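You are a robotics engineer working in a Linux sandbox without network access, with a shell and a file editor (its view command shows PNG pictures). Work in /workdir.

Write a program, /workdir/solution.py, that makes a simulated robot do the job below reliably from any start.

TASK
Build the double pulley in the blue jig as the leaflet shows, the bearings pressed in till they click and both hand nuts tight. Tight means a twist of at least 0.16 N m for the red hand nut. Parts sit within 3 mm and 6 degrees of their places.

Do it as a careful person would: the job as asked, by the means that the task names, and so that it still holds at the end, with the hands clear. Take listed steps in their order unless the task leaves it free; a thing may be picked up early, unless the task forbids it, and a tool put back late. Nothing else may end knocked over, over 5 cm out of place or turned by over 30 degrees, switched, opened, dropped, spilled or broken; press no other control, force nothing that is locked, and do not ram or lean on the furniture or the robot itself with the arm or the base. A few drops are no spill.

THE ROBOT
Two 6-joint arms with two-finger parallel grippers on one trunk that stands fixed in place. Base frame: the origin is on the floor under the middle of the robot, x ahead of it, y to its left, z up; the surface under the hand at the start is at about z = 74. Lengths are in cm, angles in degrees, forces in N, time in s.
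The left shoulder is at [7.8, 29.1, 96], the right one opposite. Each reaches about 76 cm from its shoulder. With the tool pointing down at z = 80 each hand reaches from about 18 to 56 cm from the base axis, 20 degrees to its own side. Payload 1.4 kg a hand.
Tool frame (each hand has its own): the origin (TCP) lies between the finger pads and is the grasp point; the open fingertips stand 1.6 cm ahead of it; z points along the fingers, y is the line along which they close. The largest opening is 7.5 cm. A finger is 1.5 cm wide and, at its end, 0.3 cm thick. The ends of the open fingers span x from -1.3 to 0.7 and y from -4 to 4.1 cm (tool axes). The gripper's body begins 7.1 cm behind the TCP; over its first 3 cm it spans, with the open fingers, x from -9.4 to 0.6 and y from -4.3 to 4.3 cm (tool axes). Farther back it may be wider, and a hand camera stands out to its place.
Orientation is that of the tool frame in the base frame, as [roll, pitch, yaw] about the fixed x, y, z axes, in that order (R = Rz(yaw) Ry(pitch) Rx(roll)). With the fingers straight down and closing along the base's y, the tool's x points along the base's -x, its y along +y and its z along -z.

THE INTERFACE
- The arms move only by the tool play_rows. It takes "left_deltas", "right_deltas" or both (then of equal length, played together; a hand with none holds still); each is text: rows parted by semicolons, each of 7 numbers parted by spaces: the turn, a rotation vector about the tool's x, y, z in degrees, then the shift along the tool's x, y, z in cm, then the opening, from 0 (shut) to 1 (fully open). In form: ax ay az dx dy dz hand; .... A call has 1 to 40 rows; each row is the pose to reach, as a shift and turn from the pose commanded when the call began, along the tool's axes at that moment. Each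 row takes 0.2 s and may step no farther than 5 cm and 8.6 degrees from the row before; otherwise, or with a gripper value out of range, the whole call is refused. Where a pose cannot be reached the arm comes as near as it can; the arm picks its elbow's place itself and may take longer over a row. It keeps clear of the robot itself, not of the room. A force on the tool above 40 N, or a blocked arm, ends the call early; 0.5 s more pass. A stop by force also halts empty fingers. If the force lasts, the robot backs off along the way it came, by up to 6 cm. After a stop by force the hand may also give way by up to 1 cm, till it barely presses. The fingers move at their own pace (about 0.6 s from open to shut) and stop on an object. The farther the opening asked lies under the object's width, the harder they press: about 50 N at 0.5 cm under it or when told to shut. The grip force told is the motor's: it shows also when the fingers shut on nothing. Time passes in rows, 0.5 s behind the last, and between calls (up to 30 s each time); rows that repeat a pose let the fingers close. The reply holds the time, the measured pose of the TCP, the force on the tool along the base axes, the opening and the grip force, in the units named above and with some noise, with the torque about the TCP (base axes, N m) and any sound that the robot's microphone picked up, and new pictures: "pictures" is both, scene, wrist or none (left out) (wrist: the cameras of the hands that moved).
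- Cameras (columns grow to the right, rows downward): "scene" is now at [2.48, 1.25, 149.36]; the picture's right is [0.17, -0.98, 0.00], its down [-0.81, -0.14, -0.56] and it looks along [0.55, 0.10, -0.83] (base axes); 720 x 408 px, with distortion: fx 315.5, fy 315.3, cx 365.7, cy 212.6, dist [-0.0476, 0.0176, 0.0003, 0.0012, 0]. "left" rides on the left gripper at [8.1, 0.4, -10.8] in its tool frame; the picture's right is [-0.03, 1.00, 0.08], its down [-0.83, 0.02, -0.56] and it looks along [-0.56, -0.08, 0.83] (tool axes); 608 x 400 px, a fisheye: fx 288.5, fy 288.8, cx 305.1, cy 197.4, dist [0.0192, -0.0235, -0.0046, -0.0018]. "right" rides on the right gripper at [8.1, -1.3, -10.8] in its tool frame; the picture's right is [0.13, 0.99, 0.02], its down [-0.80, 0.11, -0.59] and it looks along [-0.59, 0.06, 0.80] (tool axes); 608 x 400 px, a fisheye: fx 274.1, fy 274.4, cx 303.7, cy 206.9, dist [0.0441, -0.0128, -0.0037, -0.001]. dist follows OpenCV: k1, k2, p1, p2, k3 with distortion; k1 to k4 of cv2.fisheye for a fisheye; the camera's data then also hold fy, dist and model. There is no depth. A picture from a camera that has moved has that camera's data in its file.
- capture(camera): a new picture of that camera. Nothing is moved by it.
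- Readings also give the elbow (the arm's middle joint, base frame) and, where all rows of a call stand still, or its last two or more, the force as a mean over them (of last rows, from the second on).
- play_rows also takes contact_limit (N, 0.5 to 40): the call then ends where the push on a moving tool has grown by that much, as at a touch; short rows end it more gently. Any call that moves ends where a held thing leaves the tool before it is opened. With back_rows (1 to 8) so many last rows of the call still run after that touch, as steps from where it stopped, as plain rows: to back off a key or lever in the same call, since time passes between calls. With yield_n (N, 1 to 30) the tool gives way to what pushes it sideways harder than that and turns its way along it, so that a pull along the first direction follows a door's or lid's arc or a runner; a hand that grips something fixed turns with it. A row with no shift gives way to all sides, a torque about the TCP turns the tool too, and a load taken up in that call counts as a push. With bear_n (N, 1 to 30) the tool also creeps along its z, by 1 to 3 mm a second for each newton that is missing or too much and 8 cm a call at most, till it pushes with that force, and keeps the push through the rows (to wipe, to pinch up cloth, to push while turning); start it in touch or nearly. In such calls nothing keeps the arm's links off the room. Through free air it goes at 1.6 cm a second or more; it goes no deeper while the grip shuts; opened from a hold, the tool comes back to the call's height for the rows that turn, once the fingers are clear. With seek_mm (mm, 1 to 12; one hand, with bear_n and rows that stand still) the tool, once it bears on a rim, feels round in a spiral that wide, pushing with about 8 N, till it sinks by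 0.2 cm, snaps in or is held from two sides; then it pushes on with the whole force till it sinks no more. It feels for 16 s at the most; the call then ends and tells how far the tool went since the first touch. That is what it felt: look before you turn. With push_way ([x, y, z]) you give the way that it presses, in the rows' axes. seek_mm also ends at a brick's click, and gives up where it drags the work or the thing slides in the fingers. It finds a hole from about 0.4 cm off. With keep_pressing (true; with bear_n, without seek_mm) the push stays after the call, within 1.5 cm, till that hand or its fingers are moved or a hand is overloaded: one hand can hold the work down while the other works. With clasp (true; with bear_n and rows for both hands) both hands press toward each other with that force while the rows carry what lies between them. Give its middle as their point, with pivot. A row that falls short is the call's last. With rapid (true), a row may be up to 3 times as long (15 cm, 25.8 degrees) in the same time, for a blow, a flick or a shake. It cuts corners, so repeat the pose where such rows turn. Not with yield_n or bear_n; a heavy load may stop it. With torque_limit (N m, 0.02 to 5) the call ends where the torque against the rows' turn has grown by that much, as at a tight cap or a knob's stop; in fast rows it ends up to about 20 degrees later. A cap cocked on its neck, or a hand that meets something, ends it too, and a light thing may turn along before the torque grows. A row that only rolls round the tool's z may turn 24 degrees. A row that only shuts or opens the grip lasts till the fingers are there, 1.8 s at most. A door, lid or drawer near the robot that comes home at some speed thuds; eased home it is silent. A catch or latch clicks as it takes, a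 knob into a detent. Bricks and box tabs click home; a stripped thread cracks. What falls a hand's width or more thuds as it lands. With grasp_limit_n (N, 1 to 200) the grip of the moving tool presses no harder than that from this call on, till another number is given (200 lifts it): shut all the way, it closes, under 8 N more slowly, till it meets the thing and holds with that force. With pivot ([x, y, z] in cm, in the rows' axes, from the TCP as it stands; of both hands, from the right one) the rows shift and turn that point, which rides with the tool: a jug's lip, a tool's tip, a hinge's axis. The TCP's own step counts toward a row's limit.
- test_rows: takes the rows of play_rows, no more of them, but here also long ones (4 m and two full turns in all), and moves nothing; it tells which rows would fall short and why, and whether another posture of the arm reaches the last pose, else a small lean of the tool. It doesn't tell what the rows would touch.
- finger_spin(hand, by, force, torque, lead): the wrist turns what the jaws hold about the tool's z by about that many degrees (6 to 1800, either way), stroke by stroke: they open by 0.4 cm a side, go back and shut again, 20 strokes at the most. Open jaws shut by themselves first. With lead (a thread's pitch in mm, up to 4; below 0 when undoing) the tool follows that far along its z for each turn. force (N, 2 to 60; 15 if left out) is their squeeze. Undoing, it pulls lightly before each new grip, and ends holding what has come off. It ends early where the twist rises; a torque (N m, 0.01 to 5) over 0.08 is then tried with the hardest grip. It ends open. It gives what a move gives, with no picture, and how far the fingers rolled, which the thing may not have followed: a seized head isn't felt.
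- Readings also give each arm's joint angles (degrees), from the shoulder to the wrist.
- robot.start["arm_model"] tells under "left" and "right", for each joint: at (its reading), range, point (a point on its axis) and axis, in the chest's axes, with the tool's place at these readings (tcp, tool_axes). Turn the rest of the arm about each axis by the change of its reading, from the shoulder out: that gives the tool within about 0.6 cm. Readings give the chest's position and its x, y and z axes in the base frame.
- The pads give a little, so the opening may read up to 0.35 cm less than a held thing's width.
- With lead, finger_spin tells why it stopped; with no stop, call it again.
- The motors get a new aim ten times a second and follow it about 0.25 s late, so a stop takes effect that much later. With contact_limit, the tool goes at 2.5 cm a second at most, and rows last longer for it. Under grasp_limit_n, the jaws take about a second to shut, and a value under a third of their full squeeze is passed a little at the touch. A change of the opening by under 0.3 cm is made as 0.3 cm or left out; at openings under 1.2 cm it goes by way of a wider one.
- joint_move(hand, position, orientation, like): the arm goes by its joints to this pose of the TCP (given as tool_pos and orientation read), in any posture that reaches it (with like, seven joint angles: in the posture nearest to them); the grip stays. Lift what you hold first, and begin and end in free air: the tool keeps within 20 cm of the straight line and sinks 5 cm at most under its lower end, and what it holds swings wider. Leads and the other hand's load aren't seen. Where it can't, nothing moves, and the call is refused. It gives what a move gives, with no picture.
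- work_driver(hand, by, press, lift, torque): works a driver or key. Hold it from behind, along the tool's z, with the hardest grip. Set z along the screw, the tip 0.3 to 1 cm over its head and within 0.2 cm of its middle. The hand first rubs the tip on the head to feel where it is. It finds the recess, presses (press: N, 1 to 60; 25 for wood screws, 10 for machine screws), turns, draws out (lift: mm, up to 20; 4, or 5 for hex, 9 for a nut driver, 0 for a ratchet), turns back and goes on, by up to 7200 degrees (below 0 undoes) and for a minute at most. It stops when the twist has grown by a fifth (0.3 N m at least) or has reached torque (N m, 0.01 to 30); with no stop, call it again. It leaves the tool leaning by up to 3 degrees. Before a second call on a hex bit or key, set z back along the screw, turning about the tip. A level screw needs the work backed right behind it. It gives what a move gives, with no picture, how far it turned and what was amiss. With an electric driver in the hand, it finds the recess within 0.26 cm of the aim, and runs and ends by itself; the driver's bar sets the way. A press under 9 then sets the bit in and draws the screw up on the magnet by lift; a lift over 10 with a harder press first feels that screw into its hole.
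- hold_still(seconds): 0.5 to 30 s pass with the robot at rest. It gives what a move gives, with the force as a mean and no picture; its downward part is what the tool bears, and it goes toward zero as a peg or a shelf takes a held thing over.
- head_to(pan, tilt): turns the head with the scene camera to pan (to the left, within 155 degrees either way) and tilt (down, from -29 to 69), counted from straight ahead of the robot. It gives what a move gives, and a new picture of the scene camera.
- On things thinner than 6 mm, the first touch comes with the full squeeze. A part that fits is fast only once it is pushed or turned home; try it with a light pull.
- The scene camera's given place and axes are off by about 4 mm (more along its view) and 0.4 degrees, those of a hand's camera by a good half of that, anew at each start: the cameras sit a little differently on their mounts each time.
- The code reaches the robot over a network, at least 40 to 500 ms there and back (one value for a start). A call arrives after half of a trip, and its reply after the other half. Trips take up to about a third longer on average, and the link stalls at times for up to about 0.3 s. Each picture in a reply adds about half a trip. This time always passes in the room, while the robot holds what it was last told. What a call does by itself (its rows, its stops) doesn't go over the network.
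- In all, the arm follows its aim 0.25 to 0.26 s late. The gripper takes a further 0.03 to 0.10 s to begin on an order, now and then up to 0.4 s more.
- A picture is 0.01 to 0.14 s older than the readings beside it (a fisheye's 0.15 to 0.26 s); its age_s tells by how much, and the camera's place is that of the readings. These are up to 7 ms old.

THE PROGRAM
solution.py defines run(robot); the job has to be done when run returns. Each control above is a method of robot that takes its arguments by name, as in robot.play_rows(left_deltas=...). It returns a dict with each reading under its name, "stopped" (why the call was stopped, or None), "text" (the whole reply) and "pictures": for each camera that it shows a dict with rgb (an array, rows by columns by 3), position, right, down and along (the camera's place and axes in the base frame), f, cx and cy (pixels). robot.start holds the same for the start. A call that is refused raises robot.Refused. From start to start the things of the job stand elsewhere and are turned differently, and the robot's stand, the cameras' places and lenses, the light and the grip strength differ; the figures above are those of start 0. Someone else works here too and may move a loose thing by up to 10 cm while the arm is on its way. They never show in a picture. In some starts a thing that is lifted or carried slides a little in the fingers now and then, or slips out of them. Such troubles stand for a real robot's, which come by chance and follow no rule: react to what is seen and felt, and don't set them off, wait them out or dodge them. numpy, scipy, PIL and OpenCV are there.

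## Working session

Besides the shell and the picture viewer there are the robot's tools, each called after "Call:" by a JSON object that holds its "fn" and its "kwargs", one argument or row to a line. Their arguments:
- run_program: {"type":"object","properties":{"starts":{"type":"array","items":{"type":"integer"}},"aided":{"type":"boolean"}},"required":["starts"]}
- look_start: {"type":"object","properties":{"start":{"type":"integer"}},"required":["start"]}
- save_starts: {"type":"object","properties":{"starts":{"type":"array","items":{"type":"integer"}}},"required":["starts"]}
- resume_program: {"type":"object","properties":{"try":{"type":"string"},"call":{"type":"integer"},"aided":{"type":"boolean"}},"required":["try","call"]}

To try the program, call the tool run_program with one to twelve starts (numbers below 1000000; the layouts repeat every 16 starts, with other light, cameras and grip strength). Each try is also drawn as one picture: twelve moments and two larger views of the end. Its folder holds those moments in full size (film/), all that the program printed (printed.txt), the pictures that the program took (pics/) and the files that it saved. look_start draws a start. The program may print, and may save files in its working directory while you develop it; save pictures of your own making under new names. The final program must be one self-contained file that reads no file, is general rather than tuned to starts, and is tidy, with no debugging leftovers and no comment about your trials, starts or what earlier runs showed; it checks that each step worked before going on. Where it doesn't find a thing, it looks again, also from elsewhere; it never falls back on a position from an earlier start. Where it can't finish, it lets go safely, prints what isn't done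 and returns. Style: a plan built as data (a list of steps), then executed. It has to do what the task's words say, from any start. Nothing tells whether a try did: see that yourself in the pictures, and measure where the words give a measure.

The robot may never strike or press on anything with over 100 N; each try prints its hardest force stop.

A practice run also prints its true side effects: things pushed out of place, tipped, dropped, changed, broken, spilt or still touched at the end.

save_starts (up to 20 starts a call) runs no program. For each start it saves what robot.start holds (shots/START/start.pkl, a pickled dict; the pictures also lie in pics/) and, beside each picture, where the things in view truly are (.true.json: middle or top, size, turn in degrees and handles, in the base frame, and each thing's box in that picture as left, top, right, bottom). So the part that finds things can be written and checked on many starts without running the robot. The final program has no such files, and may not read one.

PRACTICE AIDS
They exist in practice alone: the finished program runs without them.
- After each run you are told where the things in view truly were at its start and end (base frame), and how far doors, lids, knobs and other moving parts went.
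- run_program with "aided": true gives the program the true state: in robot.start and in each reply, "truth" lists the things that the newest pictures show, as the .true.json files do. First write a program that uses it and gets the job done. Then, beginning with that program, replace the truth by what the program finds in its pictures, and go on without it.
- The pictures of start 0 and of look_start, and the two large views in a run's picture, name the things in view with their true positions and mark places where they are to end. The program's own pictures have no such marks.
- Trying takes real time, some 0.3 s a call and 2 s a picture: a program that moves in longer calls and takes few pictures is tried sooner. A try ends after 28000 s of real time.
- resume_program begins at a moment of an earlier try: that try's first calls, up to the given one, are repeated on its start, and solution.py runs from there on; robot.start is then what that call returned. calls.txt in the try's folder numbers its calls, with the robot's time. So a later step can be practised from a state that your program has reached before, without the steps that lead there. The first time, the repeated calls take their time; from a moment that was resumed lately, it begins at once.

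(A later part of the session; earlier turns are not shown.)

View /workdir/dev/v0.png

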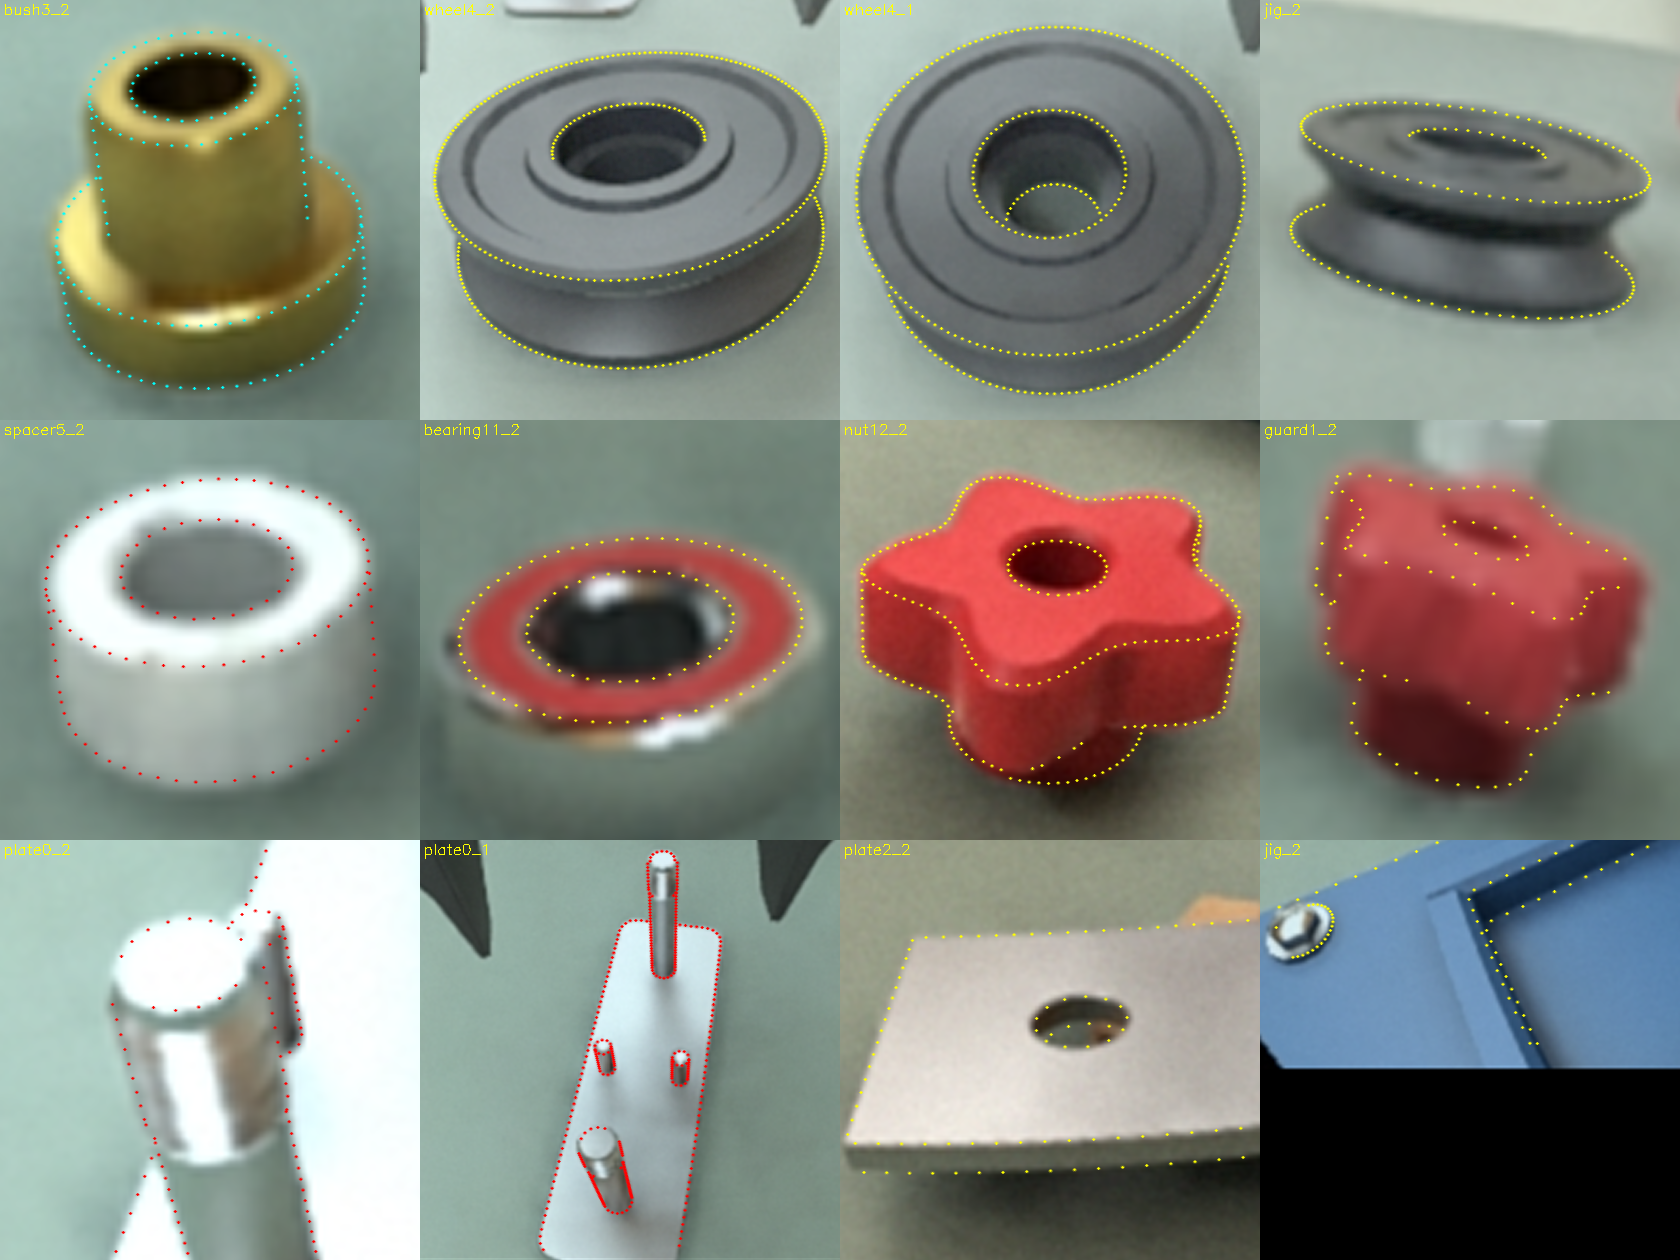

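```bash
cd /workdir && ls -la . src dev runs && wc -l src/* dev/*.py
```

```text
.:
total 44
drwxr-xr-x  8 agent agent 4096 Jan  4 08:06 .
drwxr-xr-x 22 root  root  4096 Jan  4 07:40 ..
drwxr-xr-x  2 agent agent 4096 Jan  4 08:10 dev
drwxr-xr-x  2 agent agent 4096 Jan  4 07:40 pics
drwxr-xr-x  7 agent agent 4096 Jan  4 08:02 runs
drwxr-xr-x 38 agent agent 4096 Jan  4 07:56 shots
-rw-r--r--  1 agent agent 4134 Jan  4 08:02 solution.py
drwxr-xr-x  2 agent agent 4096 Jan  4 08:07 src
drwxr-xr-x  3 agent agent 4096 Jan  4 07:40 start0

dev:
total 11612
drwxr-xr-x 2 agent agent    4096 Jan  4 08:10 .
drwxr-xr-x 8 agent agent    4096 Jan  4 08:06 ..
-rw-r--r-- 1 agent agent    5411 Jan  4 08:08 ba.py
-rw-r--r-- 1 agent agent     563 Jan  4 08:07 ba1.py
-rw-r--r-- 1 agent agent   45939 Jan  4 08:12 ba2.pkl
-rw-r--r-- 1 agent agent     844 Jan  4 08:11 ba2.py
-rw-r--r-- 1 agent agent     643 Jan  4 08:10 ba3.py
-rw-r--r-- 1 agent agent    2472 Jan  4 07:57 base0.py
-rw-r--r-- 1 agent agent     715 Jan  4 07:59 cam0.py
-rw-r--r-- 1 agent agent    2294 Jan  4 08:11 dims.py
-rw-r--r-- 1 agent agent     787 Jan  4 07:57 e2.py
-rw-r--r-- 1 agent agent    1662 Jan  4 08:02 e3.py
-rw-r--r-- 1 agent agent    1693 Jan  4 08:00 ik2.py
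-rw-r--r-- 1 agent agent    2025 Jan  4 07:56 kin.py
-rw-r--r-- 1 agent agent     658 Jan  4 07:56 lay2.py
-rw-r--r-- 1 agent agent     734 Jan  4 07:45 layouts.py
-rw-r--r-- 1 agent agent     379 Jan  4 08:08 load.py
-rw-r--r-- 1 agent agent     702 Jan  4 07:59 mont.py
-rw-r--r-- 1 agent agent 1714747 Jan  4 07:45 sc0.png
-rw-r--r-- 1 agent agent 1717364 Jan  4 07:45 sc1.png
-rw-r--r-- 1 agent agent 1744940 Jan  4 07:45 sc2.png
-rw-r--r-- 1 agent agent 1592018 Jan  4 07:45 sc3.png
-rw-r--r-- 1 agent agent 1452004 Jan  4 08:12 v0.png
-rw-r--r-- 1 agent agent  916768 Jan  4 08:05 v1.png
-rw-r--r-- 1 agent agent 1258953 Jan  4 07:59 v2.png
-rw-r--r-- 1 agent agent 1350994 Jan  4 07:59 v3.png
-rw-r--r-- 1 agent agent     766 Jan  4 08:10 zoom.py

runs:
total 28
drwxr-xr-x 7 agent agent 4096 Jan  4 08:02 .
drwxr-xr-x 8 agent agent 4096 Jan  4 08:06 ..
drwxr-xr-x 3 agent agent 4096 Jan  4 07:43 002_start1
drwxr-xr-x 4 agent agent 4096 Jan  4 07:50 003_start3
drwxr-xr-x 4 agent agent 4096 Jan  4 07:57 005_start6
drwxr-xr-x 4 agent agent 4096 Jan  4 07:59 006_start6
drwxr-xr-x 4 agent agent 4096 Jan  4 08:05 007_start6

src:
total 40
drwxr-xr-x 2 agent agent  4096 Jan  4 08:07 .
drwxr-xr-x 8 agent agent  4096 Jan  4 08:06 ..
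-rw-r--r-- 1 agent agent  2092 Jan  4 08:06 a_geometry.py
-rw-r--r-- 1 agent agent  4536 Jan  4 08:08 b_shapes.py
-rw-r--r-- 1 agent agent   376 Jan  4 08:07 b_sizes.py
-rw-r--r-- 1 agent agent  2585 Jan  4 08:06 c_picture.py
-rw-r--r-- 1 agent agent 10245 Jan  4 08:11 d_tracking.py
   75 src/a_geometry.py
   86 src/b_shapes.py
    6 src/b_sizes.py
   51 src/c_picture.py
  177 src/d_tracking.py
   79 dev/ba.py
   10 dev/ba1.py
   12 dev/ba2.py
    6 dev/ba3.py
   37 dev/base0.py
   14 dev/cam0.py
   23 dev/dims.py
   17 dev/e2.py
   31 dev/e3.py
   28 dev/ik2.py
   44 dev/kin.py
   14 dev/lay2.py
   13 dev/layouts.py
    8 dev/load.py
   13 dev/mont.py
    9 dev/zoom.py
  753 total
```

```bash
cd /workdir && cat src/a_geometry.py src/b_shapes.py src/b_sizes.py src/c_picture.py
```

```text
import itertools
from dataclasses import dataclass, field

import cv2
import numpy as np
from scipy.spatial.transform import Rotation

# --------------------------------------------------------------------------------------
# Poses. Lengths are in cm, angles in degrees unless a name says otherwise.
# --------------------------------------------------------------------------------------

X, Y, Z = np.eye(3)


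def rotation(vector_rad):
    return cv2.Rodrigues(np.asarray(vector_rad, float))[0]


def turn(axis, angle):
    return rotation(np.radians(angle) * np.asarray(axis))


def rotation_vector(matrix):
    """The rotation vector of a matrix, in radians."""
    skew = (matrix - matrix.T)[[2, 0, 1], [1, 2, 0]] / 2
    sine, cosine = np.linalg.norm(skew), (np.trace(matrix) - 1) / 2
    if cosine < 0:
        return Rotation.from_matrix(matrix).as_rotvec()
    return skew * (np.arctan2(sine, cosine) / sine if sine > 1e-9 else 1.0)


def pose(position=(0, 0, 0), axes=np.eye(3)):
    matrix = np.eye(4)
    matrix[:3, :3], matrix[:3, 3] = axes, position
    return matrix


def inverse(matrix):
    return pose(-matrix[:3, :3].T @ matrix[:3, 3], matrix[:3, :3].T)


def apply(matrix, points):
    return np.asarray(points) @ matrix[:3, :3].T + matrix[:3, 3]


def nudged(matrix, step):
    """The pose shifted by step[:3] and turned about its own origin by step[3:] (radians)."""
    return pose(matrix[:3, 3] + step[:3], rotation(step[3:]) @ matrix[:3, :3])


def shifted(matrix, shift):
    return pose(matrix[:3, 3] + shift, matrix[:3, :3])


def difference(to, start):
    """The step that nudges one pose into another."""
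    return np.concatenate([to[:3, 3] - start[:3, 3], rotation_vector(to[:3, :3] @ start[:3, :3].T)])


def unit(vectors):
    return vectors / (np.linalg.norm(vectors, axis=-1, keepdims=True) + 1e-12)


def heading(vector):
    return np.degrees(np.arctan2(vector[1], vector[0]))


def wrapped(angle, period=360.0):
    return (angle + period / 2) % period - period / 2


def tilt(matrix):
    return np.degrees(np.arccos(np.clip(matrix[2, 2], -1, 1)))


# --------------------------------------------------------------------------------------
# Shapes. Every thing is a stack of upright prisms, with its origin under its middle.
# --------------------------------------------------------------------------------------

TABLE, BLUE, STEEL, ORANGE, BRASS, BLACK, RED, WHITE = range(8)


def circle(radius, x=0.0, y=0.0):
    angles = np.linspace(0, 2 * np.pi, 32 if radius < 2.4 else 64, endpoint=False)
    return np.c_[x + radius * np.cos(angles), y + radius * np.sin(angles)]


def oblong(length, width, corner=0.02):
    arcs = []
    for quarter, signs in enumerate([(1, 1), (-1, 1), (-1, -1), (1, -1)]):
        angles = (quarter + np.linspace(0, 1, 4)) * np.pi / 2
        centre = np.multiply(signs, [length / 2 - corner, width / 2 - corner])
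        arcs.append(centre + corner * np.c_[np.cos(angles), np.sin(angles)])
    return np.vstack(arcs)


def star(radius, wave, ripple):
    angles = np.linspace(0, 2 * np.pi, 60, endpoint=False)
    radii = radius + wave * np.cos(5 * angles) + ripple * np.cos(10 * angles)
    return np.c_[radii * np.cos(angles), radii * np.sin(angles)]


class Prism:
    """An outline with holes, drawn up from low to high. Of its edges, those named in
    `shows` (top, bottom, sides) can be found in pictures."""

    def __init__(self, material, outline, low, high, holes=(), shows="top bottom sides"):
        self.material, self.low, self.high, self.shows = material, low, high, shows
        self.loops = [outline] + [hole[::-1] for hole in holes]
        self.starts = np.vstack(self.loops)
        self.ends = np.vstack([np.roll(loop, -1, axis=0) for loop in self.loops])
        self.centre = np.r_[outline.mean(axis=0), (low + high) / 2]
        self.radius = np.hypot(np.linalg.norm(outline - self.centre[:2], axis=1).max(), (high - low) / 2)

    def cast(self, eye, rays):
        """For unit rays from an eye: the distance to the prism, and the normal there."""
        distance, normal = np.full(len(rays), np.inf), np.zeros((len(rays), 3))
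        offset = self.centre - eye
        near = np.flatnonzero(offset @ offset - (rays @ offset) ** 2 < self.radius ** 2)
        if not len(near):
            return distance, normal
        dx, dy, dz = rays[near].T[:, :, None]
        a, b = self.starts - eye[:2], self.ends - eye[:2]
        side_a, side_b = dx * a[:, 1] - dy * a[:, 0], dx * b[:, 1] - dy * b[:, 0]
        with np.errstate(divide="ignore", invalid="ignore"):
            slab = (np.array([self.low, self.high]) - eye[2]) / dz
            crossing = (a[:, 0] * b[:, 1] - a[:, 1] * b[:, 0]) / (side_b - side_a)
        enter, leave = np.maximum(slab.min(axis=1), 0), slab.max(axis=1)
        crosses = ((side_a > 0) != (side_b > 0)) & (crossing > enter[:, None])
        crossing = np.where(crosses, crossing, np.inf)
        on_cap = crosses.sum(axis=1) % 2 == 1
        first = np.where(on_cap, enter, crossing.min(axis=1))
        distance[near] = np.where(first < leave, first, np.inf)
        wall = unit((b - a)[crossing.argmin(axis=1)])
        normal[near] = np.where(on_cap[:, None], Z, np.c_[wall[:, 1], -wall[:, 0], np.zeros(len(near))])
        return distance, normal

    def edges(self, eye, spacing):
        """Points on the edges and on the outline seen from an eye, as rows of place and tangent."""
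        rows = [np.zeros((0, 6))]
        for loop in self.loops:
            sides = np.roll(loop, -1, axis=0) - loop
            lengths = np.linalg.norm(sides, axis=1)
            run = np.r_[0, np.cumsum(lengths)]
            count = max(8, int(run[-1] / spacing))
            along = (np.arange(count) + 0.5) * run[-1] / count
            side = np.searchsorted(run, along) - 1
            tangents = unit(sides[side])
            points = loop[side] + tangents * (along - run[side])[:, None]
            for name, level in (("top", self.high), ("bottom", self.low)):
                if name in self.shows:
                    rows.append(np.c_[points, np.full(count, level), tangents, np.zeros(count)])
            count = int((self.high - self.low) / spacing)
            if "sides" in self.shows and count:
                facing = sides[:, 0] * (loop[:, 1] - eye[1]) > sides[:, 1] * (loop[:, 0] - eye[0])
                levels = self.low + (np.arange(count) + 0.5) * (self.high - self.low) / count
                for corner in loop[facing != np.roll(facing, 1)]:
                    rows.append(np.c_[np.tile(corner, (count, 1)), levels, np.tile(Z, (count, 1))])
        return np.vstack(rows)


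# A finger in the tool's axes: seen from the front (outward from its pad, z) and its pad (x, z).
FINGER_FRONT = np.array([[0.0, 1.62], [0.1, -1.0], [0.35, -6.0], [2.5, -6.0], [2.5, -5.0], [0.8, -1.0], [0.3, 1.62]])
FINGER_PAD = np.array([[0.65, 1.62], [0.65, -6.0], [-9.4, -6.0], [-9.4, -4.6], [-6.0, -3.7], [-3.5, -2.0],
                       [-2.0, -0.6], [-0.5, 1.62]])


# --------------------------------------------------------------------------------------
# Pictures.
# --------------------------------------------------------------------------------------


class Picture:
    """One camera picture with its lens and the camera pose that the robot reports."""

    def __init__(self, data):
        self.rgb = cv2.GaussianBlur(np.asarray(data["rgb"], np.float32), (0, 0), 0.6)
        self.focal = np.array([data["f"], data.get("fy", data["f"])])
        self.centre = np.array([data["cx"], data["cy"]])
        self.fisheye = data.get("model") == "fisheye"
        self.dist = np.array(data.get("dist", np.zeros(5)), float)
        left, _, right = np.linalg.svd(np.array([data["right"], data["down"], data["along"]]).T)
        self.reported = pose(data["position"], left @ right)

    def project(self, points):
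        """Pixels of points given in the camera's frame."""
        x, y, z = np.moveaxis(np.asarray(points), -1, 0)
        if self.fisheye:
            off_axis = np.hypot(x, y) + 1e-12
            angle = np.arctan2(off_axis, z)
            gain = angle * np.polyval([*self.dist[::-1], 1], np.minimum(angle, 1.3) ** 2) / off_axis
            return np.stack([x * gain, y * gain], axis=-1) * self.focal + self.centre
        k1, k2, p1, p2, k3 = self.dist
        x, y = x / np.maximum(z, 1e-3), y / np.maximum(z, 1e-3)
        square = x * x + y * y
        gain = np.polyval([k3, k2, k1, 1], np.minimum(square, 2.5))
        return np.stack([x * gain + 2 * p1 * x * y + p2 * (square + 2 * x * x),
                         y * gain + 2 * p2 * x * y + p1 * (square + 2 * y * y)], axis=-1) * self.focal + self.centre

    def rays(self, pixels):
        """Unit rays in the camera's frame through pixels."""
        plain = ((np.asarray(pixels, float) - self.centre) / self.focal).reshape(-1, 1, 2)
        undistort = cv2.fisheye.undistortPoints if self.fisheye else cv2.undistortPoints
        return unit(np.c_[undistort(plain, np.eye(3), self.dist)[:, 0], np.ones(len(plain))])

    def contains(self, pixels, margin=4):
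        size = np.array(self.rgb.shape[1::-1])
        inside = ((pixels >= margin) & (pixels <= size - 1 - margin)).all(axis=-1)
        if self.fisheye:
            inside &= np.linalg.norm((pixels - self.centre) / self.focal, axis=-1) < 1.03
        return inside

    def colours(self, pixels):
        """Colours at a two-dimensional array of pixels."""
        return cv2.remap(self.rgb, np.asarray(pixels, np.float32), None, cv2.INTER_LINEAR,
                         borderMode=cv2.BORDER_REPLICATE)
```

```bash
cd /workdir && cat src/d_tracking.py dev/dims.py dev/base0.py
```

```text
# --------------------------------------------------------------------------------------
# Fitting a shape to the edges in a picture. Poses here are in the camera's frame, and
# lengths are those of the shapes, that is, true lengths divided by the parts' scale.
# --------------------------------------------------------------------------------------

TINTS = np.array([[.31, .36, .33], [.17, .32, .51], [.33, .34, .33], [.55, .29, .16],
                  [.47, .40, .13], [.32, .34, .34], [.62, .19, .19], [.33, .34, .33]])
SHADES = np.array([0, 0, np.nan, 0, np.nan, -1, 0, 1])


def gripper_solids(hand, opening, scale):
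    """The fingers and the body of a gripper at a pose, as (prisms, pose) that hide things."""
    hand = pose(hand[:3, 3] / scale, hand[:3, :3])
    fronts = [Prism(BLACK, np.array([[-7, -20], [7, -20], [7, -5.8], [-7, -5.8]]) / scale, -9.4, 0.7)]
    pads = []
    for side in (1, -1):
        outline = (FINGER_FRONT + [opening / 2, 0]) * [side, 1] / scale
        fronts.append(Prism(BLACK, outline[::side], -0.5 / scale, 0.65 / scale))
        faces = sorted(side * (opening / 2 + np.array([0.05, 0.3])) / scale)
        pads.append(Prism(BLACK, FINGER_PAD[:, ::-1] / scale, *faces))
    return [(fronts, hand @ pose(axes=np.c_[Y, Z, X])), (pads, hand @ pose(axes=np.c_[Z, X, Y]))]


def cast(solids, rays):
    """What rays from the camera meet first: distance, index of the solid, material, normal."""
    distance, owner = np.full(len(rays), np.inf), np.full(len(rays), -1)
    material, normal = np.full(len(rays), TABLE), np.zeros((len(rays), 3))
    middle = unit(rays.mean(axis=0))
    spread = np.arccos(np.clip((rays @ middle).min(), -1, 1))
    for index, (prisms, place) in enumerate(solids):
        eye, local, axis = inverse(place)[:3, 3], rays @ place[:3, :3], middle @ place[:3, :3]
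        for prism in prisms:
            away = np.linalg.norm(prism.centre - eye)
            aside = np.arccos(np.clip((prism.centre - eye) @ axis / away, -1, 1))
            if away > prism.radius and aside > spread + np.arcsin(prism.radius / away):
                continue
            reach, facing = prism.cast(eye, local)
            nearer = reach < distance
            distance[nearer], owner[nearer] = reach[nearer], index
            material[nearer], normal[nearer] = prism.material, facing[nearer] @ place[:3, :3].T
    return distance, owner, material, normal


class Outline:
    """The edge points of a shape that should show in a picture."""

    def __init__(self, picture, prisms, place, others):
        self.picture = picture
        eye = inverse(place)[:3, 3]
        spacing = 2.0 * np.linalg.norm(eye) / picture.focal[0]
        rows = np.vstack([prism.edges(eye, max(spacing, prism.radius / 30)) for prism in prisms])
        points = apply(place, rows[:, :3])
        pixels = picture.project(points)
        slopes = np.stack([picture.project(points + 1e-3 * axis) - pixels for axis in (X, Y, Z)], axis=-1) / 1e-3
        normals = unit(np.einsum("nij,nj->ni", slopes, rows[:, 3:] @ place[:3, :3].T))[:, ::-1] * [1, -1]
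        keep = np.flatnonzero(picture.contains(pixels) & (points[:, 2] > 1))
        self.count = len(keep)
        if not self.count:
            return
        flanks = [picture.rays(pixels[keep] + side * 1.3 * normals[keep]) for side in (-1, 1)]
        hits = cast([(prisms, place), *others], np.vstack([*flanks, unit(points[keep])]))
        distance, owner, material, facing = (np.stack(np.split(values, 3)) for values in hits)
        ahead = np.linalg.norm(points[keep], axis=1) - distance
        shown = (ahead[2] < 0.05) & (ahead[:2] < np.where(owner[:2] == 0, 12 * spacing, 0.1)).all(axis=0)
        flush = ((facing[0] * facing[1]).sum(axis=1) > 0.9) & (ahead[:2].min(axis=0) > -1.5)
        shown &= (material[0] != material[1]) | ~flush
        keep = keep[shown]
        self.count, self.points, self.pixels, self.normals = len(keep), rows[keep, :3], pixels[keep], normals[keep]
        levers = (points - place[:3, 3])[keep, None]
        self.slopes = np.concatenate([slopes[keep], np.cross(levers, slopes[keep])], axis=-1)
        before, after = material[:2, shown]
        self.tint = TINTS[after] - TINTS[before]
        self.red = (before == RED) != (after == RED)
        self.tinted = np.linalg.norm(self.tint, axis=1) > 0.12
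        self.shade = np.sign(np.nan_to_num(SHADES[after] - SHADES[before]))
        self.floor = np.where(np.isnan(SHADES[after] + SHADES[before]), 0.3, 0.1)
        self.floor[~self.tinted & (self.shade == 0)] = 0.6
        self.best = np.where(self.floor == 0.6, 0.6, 1.0)

    def contrast(self, before, after, which=slice(None)):
        """The change of colour across the edge points; beside red only its hue counts, not glints."""
        change = after - before
        return np.where(self.red[which], np.abs(change @ np.float32([1, -0.5, -0.5])), np.sqrt((change ** 2).sum(axis=-1)))

    def fitness(self, before, after, which=slice(None)):
        """How well pairs of colours across the edge points suit the materials there, 0 to 1."""
        def tints(colours):
            return colours / (colours.sum(axis=-1, keepdims=True) + 30)
        tint = self.tint[which]
        by_tint = ((tints(after) - tints(before)) * tint).sum(axis=-1) / (0.3 * (tint ** 2).sum(axis=1) + 1e-6)
        by_shade = (after - before).sum(axis=-1) * self.shade[which] > 0
        return np.clip(np.where(self.tinted[which], by_tint, by_shade), self.floor[which], 1)

    def scores(self, steps, span):
        """How well the picture agrees with each of many steps of the pose."""
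        which = np.unique(np.linspace(0, self.count - 1, 90).astype(int))
        pixels = self.pixels[which] + (steps @ self.slopes[which].reshape(-1, 6).T).reshape(len(steps), -1, 2)
        before, after = (self.picture.colours(pixels + side * span * self.normals[which]) for side in (-1, 1))
        contrast = self.contrast(before, after, which)
        return (self.fitness(before, after, which) * contrast / (contrast + 30)).mean(axis=1)

    def search(self, covariance):
        """The step of the pose, within its uncertainty, that roughly lays it on the picture's edges."""
        root = np.linalg.cholesky(covariance)
        _, spread, axes = np.linalg.svd(self.slopes.reshape(-1, 6) @ root, full_matrices=False)
        spread, root = spread / np.sqrt(self.count) + 1e-9, root @ axes.T
        random = np.random.default_rng(0)
        count = int(np.clip(30 * np.prod(np.maximum(1, spread)), 200, 5000))
        trials = np.vstack([np.zeros(6), random.normal(size=(count, 6)) * np.minimum(1.3, spread)])
        for span, stride, kept in ((2.5, 2.0, 25), (2.0, 1.2, 12), (1.5, 0.6, 5), (1.2, 0.3, 3), (1.2, 0, 1)):
            merit = 60 * self.scores(trials @ root.T, span) - (trials ** 2).sum(axis=1) / 2
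            best = trials[np.argsort(-merit)[:kept]]
            scatter = random.normal(size=(24 * kept, 6)) * np.minimum(stride / spread, np.minimum(0.5, spread))
            trials = np.vstack([best, np.repeat(best, 24, axis=0) + scatter])
        return root @ best[0]

    def candidates(self):
        """Edges in the picture near each edge point: their offsets along its normal and strengths."""
        offsets = np.arange(-5.5, 5.6, 0.5)[:, None, None]
        along = self.normals[:, ::-1] * [1, -1]
        profile = np.mean([self.picture.colours(self.pixels + offsets * self.normals + shift * along)
                           for shift in (-0.8, 0, 0.8)], axis=0)
        contrast = self.contrast(profile[:-2], profile[2:])
        left, peak, right = contrast[1:-3], contrast[2:-2], contrast[3:-1]
        is_peak = (peak > left) & (peak >= right)
        places = offsets[3:-3, :, 0] + is_peak * 0.25 * (right - left) / np.maximum(2 * peak - left - right, 1e-6)
        return places, is_peak * self.fitness(profile[:-6], profile[6:]) * peak ** 2 / (peak ** 2 + 9.0 ** 2)

    def fit(self, mean, covariance):
        """The likeliest step of the pose, and each edge point's offset and weight."""
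        places, strengths = self.candidates()
        self.rows = np.einsum("ni,nij->nj", self.normals, self.slopes)
        prior, step = np.linalg.inv(covariance), np.zeros(6)
        for width in (1.4, 1.2, 1.0, 0.8, 0.7, 0.7, 0.7):
            shares = strengths * np.exp(-0.5 * ((places - self.rows @ step) / width) ** 2)
            weights = shares.sum(axis=0)
            offsets = (shares * places).sum(axis=0) / (weights + 1e-9)
            weighted = self.rows.T * weights / 0.6 ** 2
            step = np.linalg.solve(prior + weighted @ self.rows, prior @ mean + weighted @ offsets)
        return step, offsets, weights


@dataclass
class Sighting:
    """A shape found in a picture: rows @ (step from `place`) = values, to a noise of one."""
    place: np.ndarray
    rows: np.ndarray
    values: np.ndarray
    quality: float
    surprise: float
    count: int


def sight(picture, prisms, expected, covariance, others):
    """Look for a shape near its expected pose. None if too little of it is in view."""
    covariance = covariance + np.diag([0.02] * 3 + [0.002] * 3) ** 2
    place = expected
    for stage in ("search", "fit", "measure"):
        outline = Outline(picture, prisms, place, others)
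        if outline.count < 14:
            return None
        if stage == "search":
            step = outline.search(covariance)
        else:
            step, offsets, weights = outline.fit(difference(expected, place), covariance)
        place = nudged(place, step)
    # Blur and shading shift and swell a whole outline a little, which says nothing of the pose.
    swell = (unit(outline.pixels - outline.pixels.mean(axis=0)) * outline.normals).sum(axis=1)
    errors = np.c_[0.2 * outline.normals, 0.15 * swell]
    noise = 0.55 * max(1.0, np.sqrt(weights.sum() / 80))
    system = np.c_[errors, outline.rows, offsets - outline.rows @ step] * np.sqrt(weights)[:, None] / noise
    triangle = np.linalg.qr(np.vstack([system, np.eye(3, 10)]), mode="r")
    moved = difference(place, expected)
    return Sighting(place, triangle[3:9, 3:9], triangle[3:9, 9], weights.sum() / outline.best.sum(),
                    np.sqrt(moved @ np.linalg.solve(covariance, moved)), outline.count)


D0=dict(jL=23,jW=10,jH=1.9,jb=.05,rL=14.4,rW=4.8,rT=.55,rH=.6,sx=10.2,sy=3.7,sr=.62,sh=.12,
 pL=13.9,pW=4.3,pc=.66,stx=4.6,sr1=.455,sr2=.49,sr3=.42,sz1=5.05,piy=1.3,pir=.275,piz=2.05,
 gT=1.4,gW=4.18,gb=.03,gr=.35,gy=1.3,gH=4.13,
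 cL=14,cW=4.4,cr=.55,cx=4.6,
 bR=1.3,bz=.72,br=.85,bH=2.13,bi=.5,bb=.05,
 wR=3.49,wH=2.15,wi=1.35,wz=.08,wR2=3.49,
 eR=1.3,eH=.98,er1=1.08,er2=.73,
 aR=.95,aH=.97,ai=.51,ab=.05,
 nR=1.75,nw=.29,nw2=0.03,nH=2.33,nz=1.15,nr=1.1,ni=.53,nb=.05)
def shapes(D,g):
    globals().update(g); d=type('D',(),D)
    S={}
    S['jig']=[Prism(BLUE,oblong(d.jL,d.jW,.3),d.jb,d.jH),Prism(BLUE,oblong(d.rL+2*d.rT,d.rW+2*d.rT),d.jH,d.jH+d.rH,[oblong(d.rL,d.rW)])]+[Prism(STEEL,circle(d.sr,a*d.sx,b*d.sy),d.jH,d.jH+d.sh,shows='top') for a in(1,-1) for b in (1,-1)]+[Prism(STEEL,circle(.4,a*d.sx,b*d.sy),d.jH,d.jH+.4,shows='') for a in(1,-1) for b in (1,-1)]
    S['plate']=[Prism(STEEL,oblong(d.pL,d.pW,d.pc),0,.39,shows='top')]+[p for a in (1,-1) for p in (Prism(STEEL,circle(d.sr1,a*d.stx),.4,d.sz1,shows='bottom sides'),Prism(STEEL,circle(d.sr2,a*d.stx),d.sz1,6.36,shows='bottom sides'),Prism(STEEL,circle(d.sr3,a*d.stx),6.36,6.45,shows='top'),Prism(STEEL,circle(d.pir,0,a*d.piy),.4,d.piz))]
    S['guard']=[Prism(ORANGE,oblong(d.gT,d.gW,.08),d.gb,d.gH,[circle(d.gr,0,a*d.gy) for a in (1,-1)])]
    S['cover']=[Prism(STEEL,oblong(d.cL,d.cW),0,.4,[circle(d.cr,a*d.cx) for a in (1,-1)],'top bottom')]
    S['bush']=[Prism(BRASS,circle(d.bR),d.bb,d.bz,[circle(d.bi)]),Prism(BRASS,circle(d.br),d.bz,d.bH,[circle(d.bi)],'top sides')]
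    S['wheel']=[Prism(BLACK,circle(d.wR2),d.wz,d.wz+.02,[circle(.95)],'top'),Prism(BLACK,circle(2.8),.1,2.1,[circle(d.wi)],''),Prism(BLACK,circle(d.wR),d.wH-.15,d.wH,[circle(d.wi)],'top')]
    S['bearing']=[Prism(STEEL,circle(1.3),0.05,.9,[circle(.52)],''),Prism(RED,circle(d.er1),d.eH-.01,d.eH,[circle(d.er2)],'top')]
    S['spacer']=[Prism(WHITE,circle(d.aR),d.ab,d.aH,[circle(d.ai)])]
    S['nut']=[Prism(RED,circle(d.nr),d.nb,d.nz,[circle(d.ni)],'bottom sides'),Prism(RED,star(d.nR,d.nw,d.nw2),d.nz,d.nH,[circle(d.ni)])]
    return S
KIND={'studded side plate':'plate','orange cable guard':'guard','drilled side plate':'cover','brass bush':'bush','black pulley wheel':'wheel','white spacer':'spacer','ball bearing':'bearing','red hand nut':'nut'}
import numpy as np, pickle, time
from scipy.spatial.transform import Rotation as Rot
from PIL import Image
np.set_printoptions(precision=2,suppress=True,linewidth=160)
def rot(a,deg): return Rot.from_rotvec(np.asarray(a,float)*np.radians(deg)).as_matrix()
def tool(yaw,pitch): return rot([0,0,1],yaw)@rot([0,1,0],-pitch)@np.diag([-1.,1,-1])
def eul(R): return [float(a) for a in Rot.from_matrix(R).as_euler('xyz',degrees=True)]
def mat(e): return Rot.from_euler('xyz',e,degrees=True).as_matrix()
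BASE={'left':np.array([6,30.]),'right':np.array([6,-30.])}
def azim(h,p): d=np.array(p[:2])-BASE[h]; return np.degrees(np.arctan2(d[1],d[0]))
class Bot:
    def __init__(s,robot):
        s.robot=robot; s.r=robot.start; s.log=[]
        s.cmd={h:s.pose(h) for h in BASE}; s.open={h:1. for h in BASE}
    def pose(s,h): return np.array(s.r[h+'_tool_pos']),mat(s.r[h+'_orientation'])
    def jm(s,h,p,R):
        try:
            s.r=s.robot.joint_move(hand=h,position=[float(a) for a in p],orientation=eul(R)); s.cmd[h]=(np.array(p,float),R); return True
        except s.robot.Refused as e: print('refused',p,e); return False
    def rows(s,h,poses,**kw):
        p0,R0=s.cmd[h]; txt=[]
        for p,R,o in poses:
            txt.append(' '.join(f'{v:.4f}' for v in [*Rot.from_matrix(R0.T@R).as_rotvec(degrees=True),*(R0.T@(p-p0)),o]))
        s.r=s.robot.play_rows(**{h+'_deltas':'; '.join(txt)},**kw)
        s.cmd[h]=(np.array(poses[-1][0]),poses[-1][1]); s.open[h]=poses[-1][2]
        if s.r['stopped']: print('STOP',s.r['stopped']); s.cmd[h]=s.pose(h)
        return s.r
    def move(s,h,p=None,R=None,o=None,step=3,n=None,hold=0,**kw):
        p0,R0=s.cmd[h]; p=p0 if p is None else np.array(p,float); R=R0 if R is None else R; o=s.open[h] if o is None else o
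        rv=Rot.from_matrix(R0.T@R).as_rotvec()
        n=n or int(max(1,np.ceil(np.linalg.norm(p-p0)/step),np.ceil(np.degrees(np.linalg.norm(rv))/8)))
        return s.rows(h,[(p0+(p-p0)*t,R0@Rot.from_rotvec(rv*t).as_matrix(),o) for t in list(np.arange(1,n+1)/n)+[1]*hold],**kw)
    def cap(s,c,name):
        r=s.robot.capture(camera=c); r={**s.r,**r}; s.log.append((name,r,dict(s.cmd))); return r
    def st(s,h,tag=''):
        p,R=s.pose(h); print(tag,'t',s.r['clock'],'pos',p,'err',p-s.cmd[h][0],Rot.from_matrix(R@s.cmd[h][1].T).as_rotvec(degrees=True),'F',s.r[h+'_wrist_force'],'M',s.r[h+'_moment'],'op',s.r[h+'_opening'],s.r[h+'_grasp_force'])
    def save(s): pickle.dump(s.log,open('log.pkl','wb'))
```

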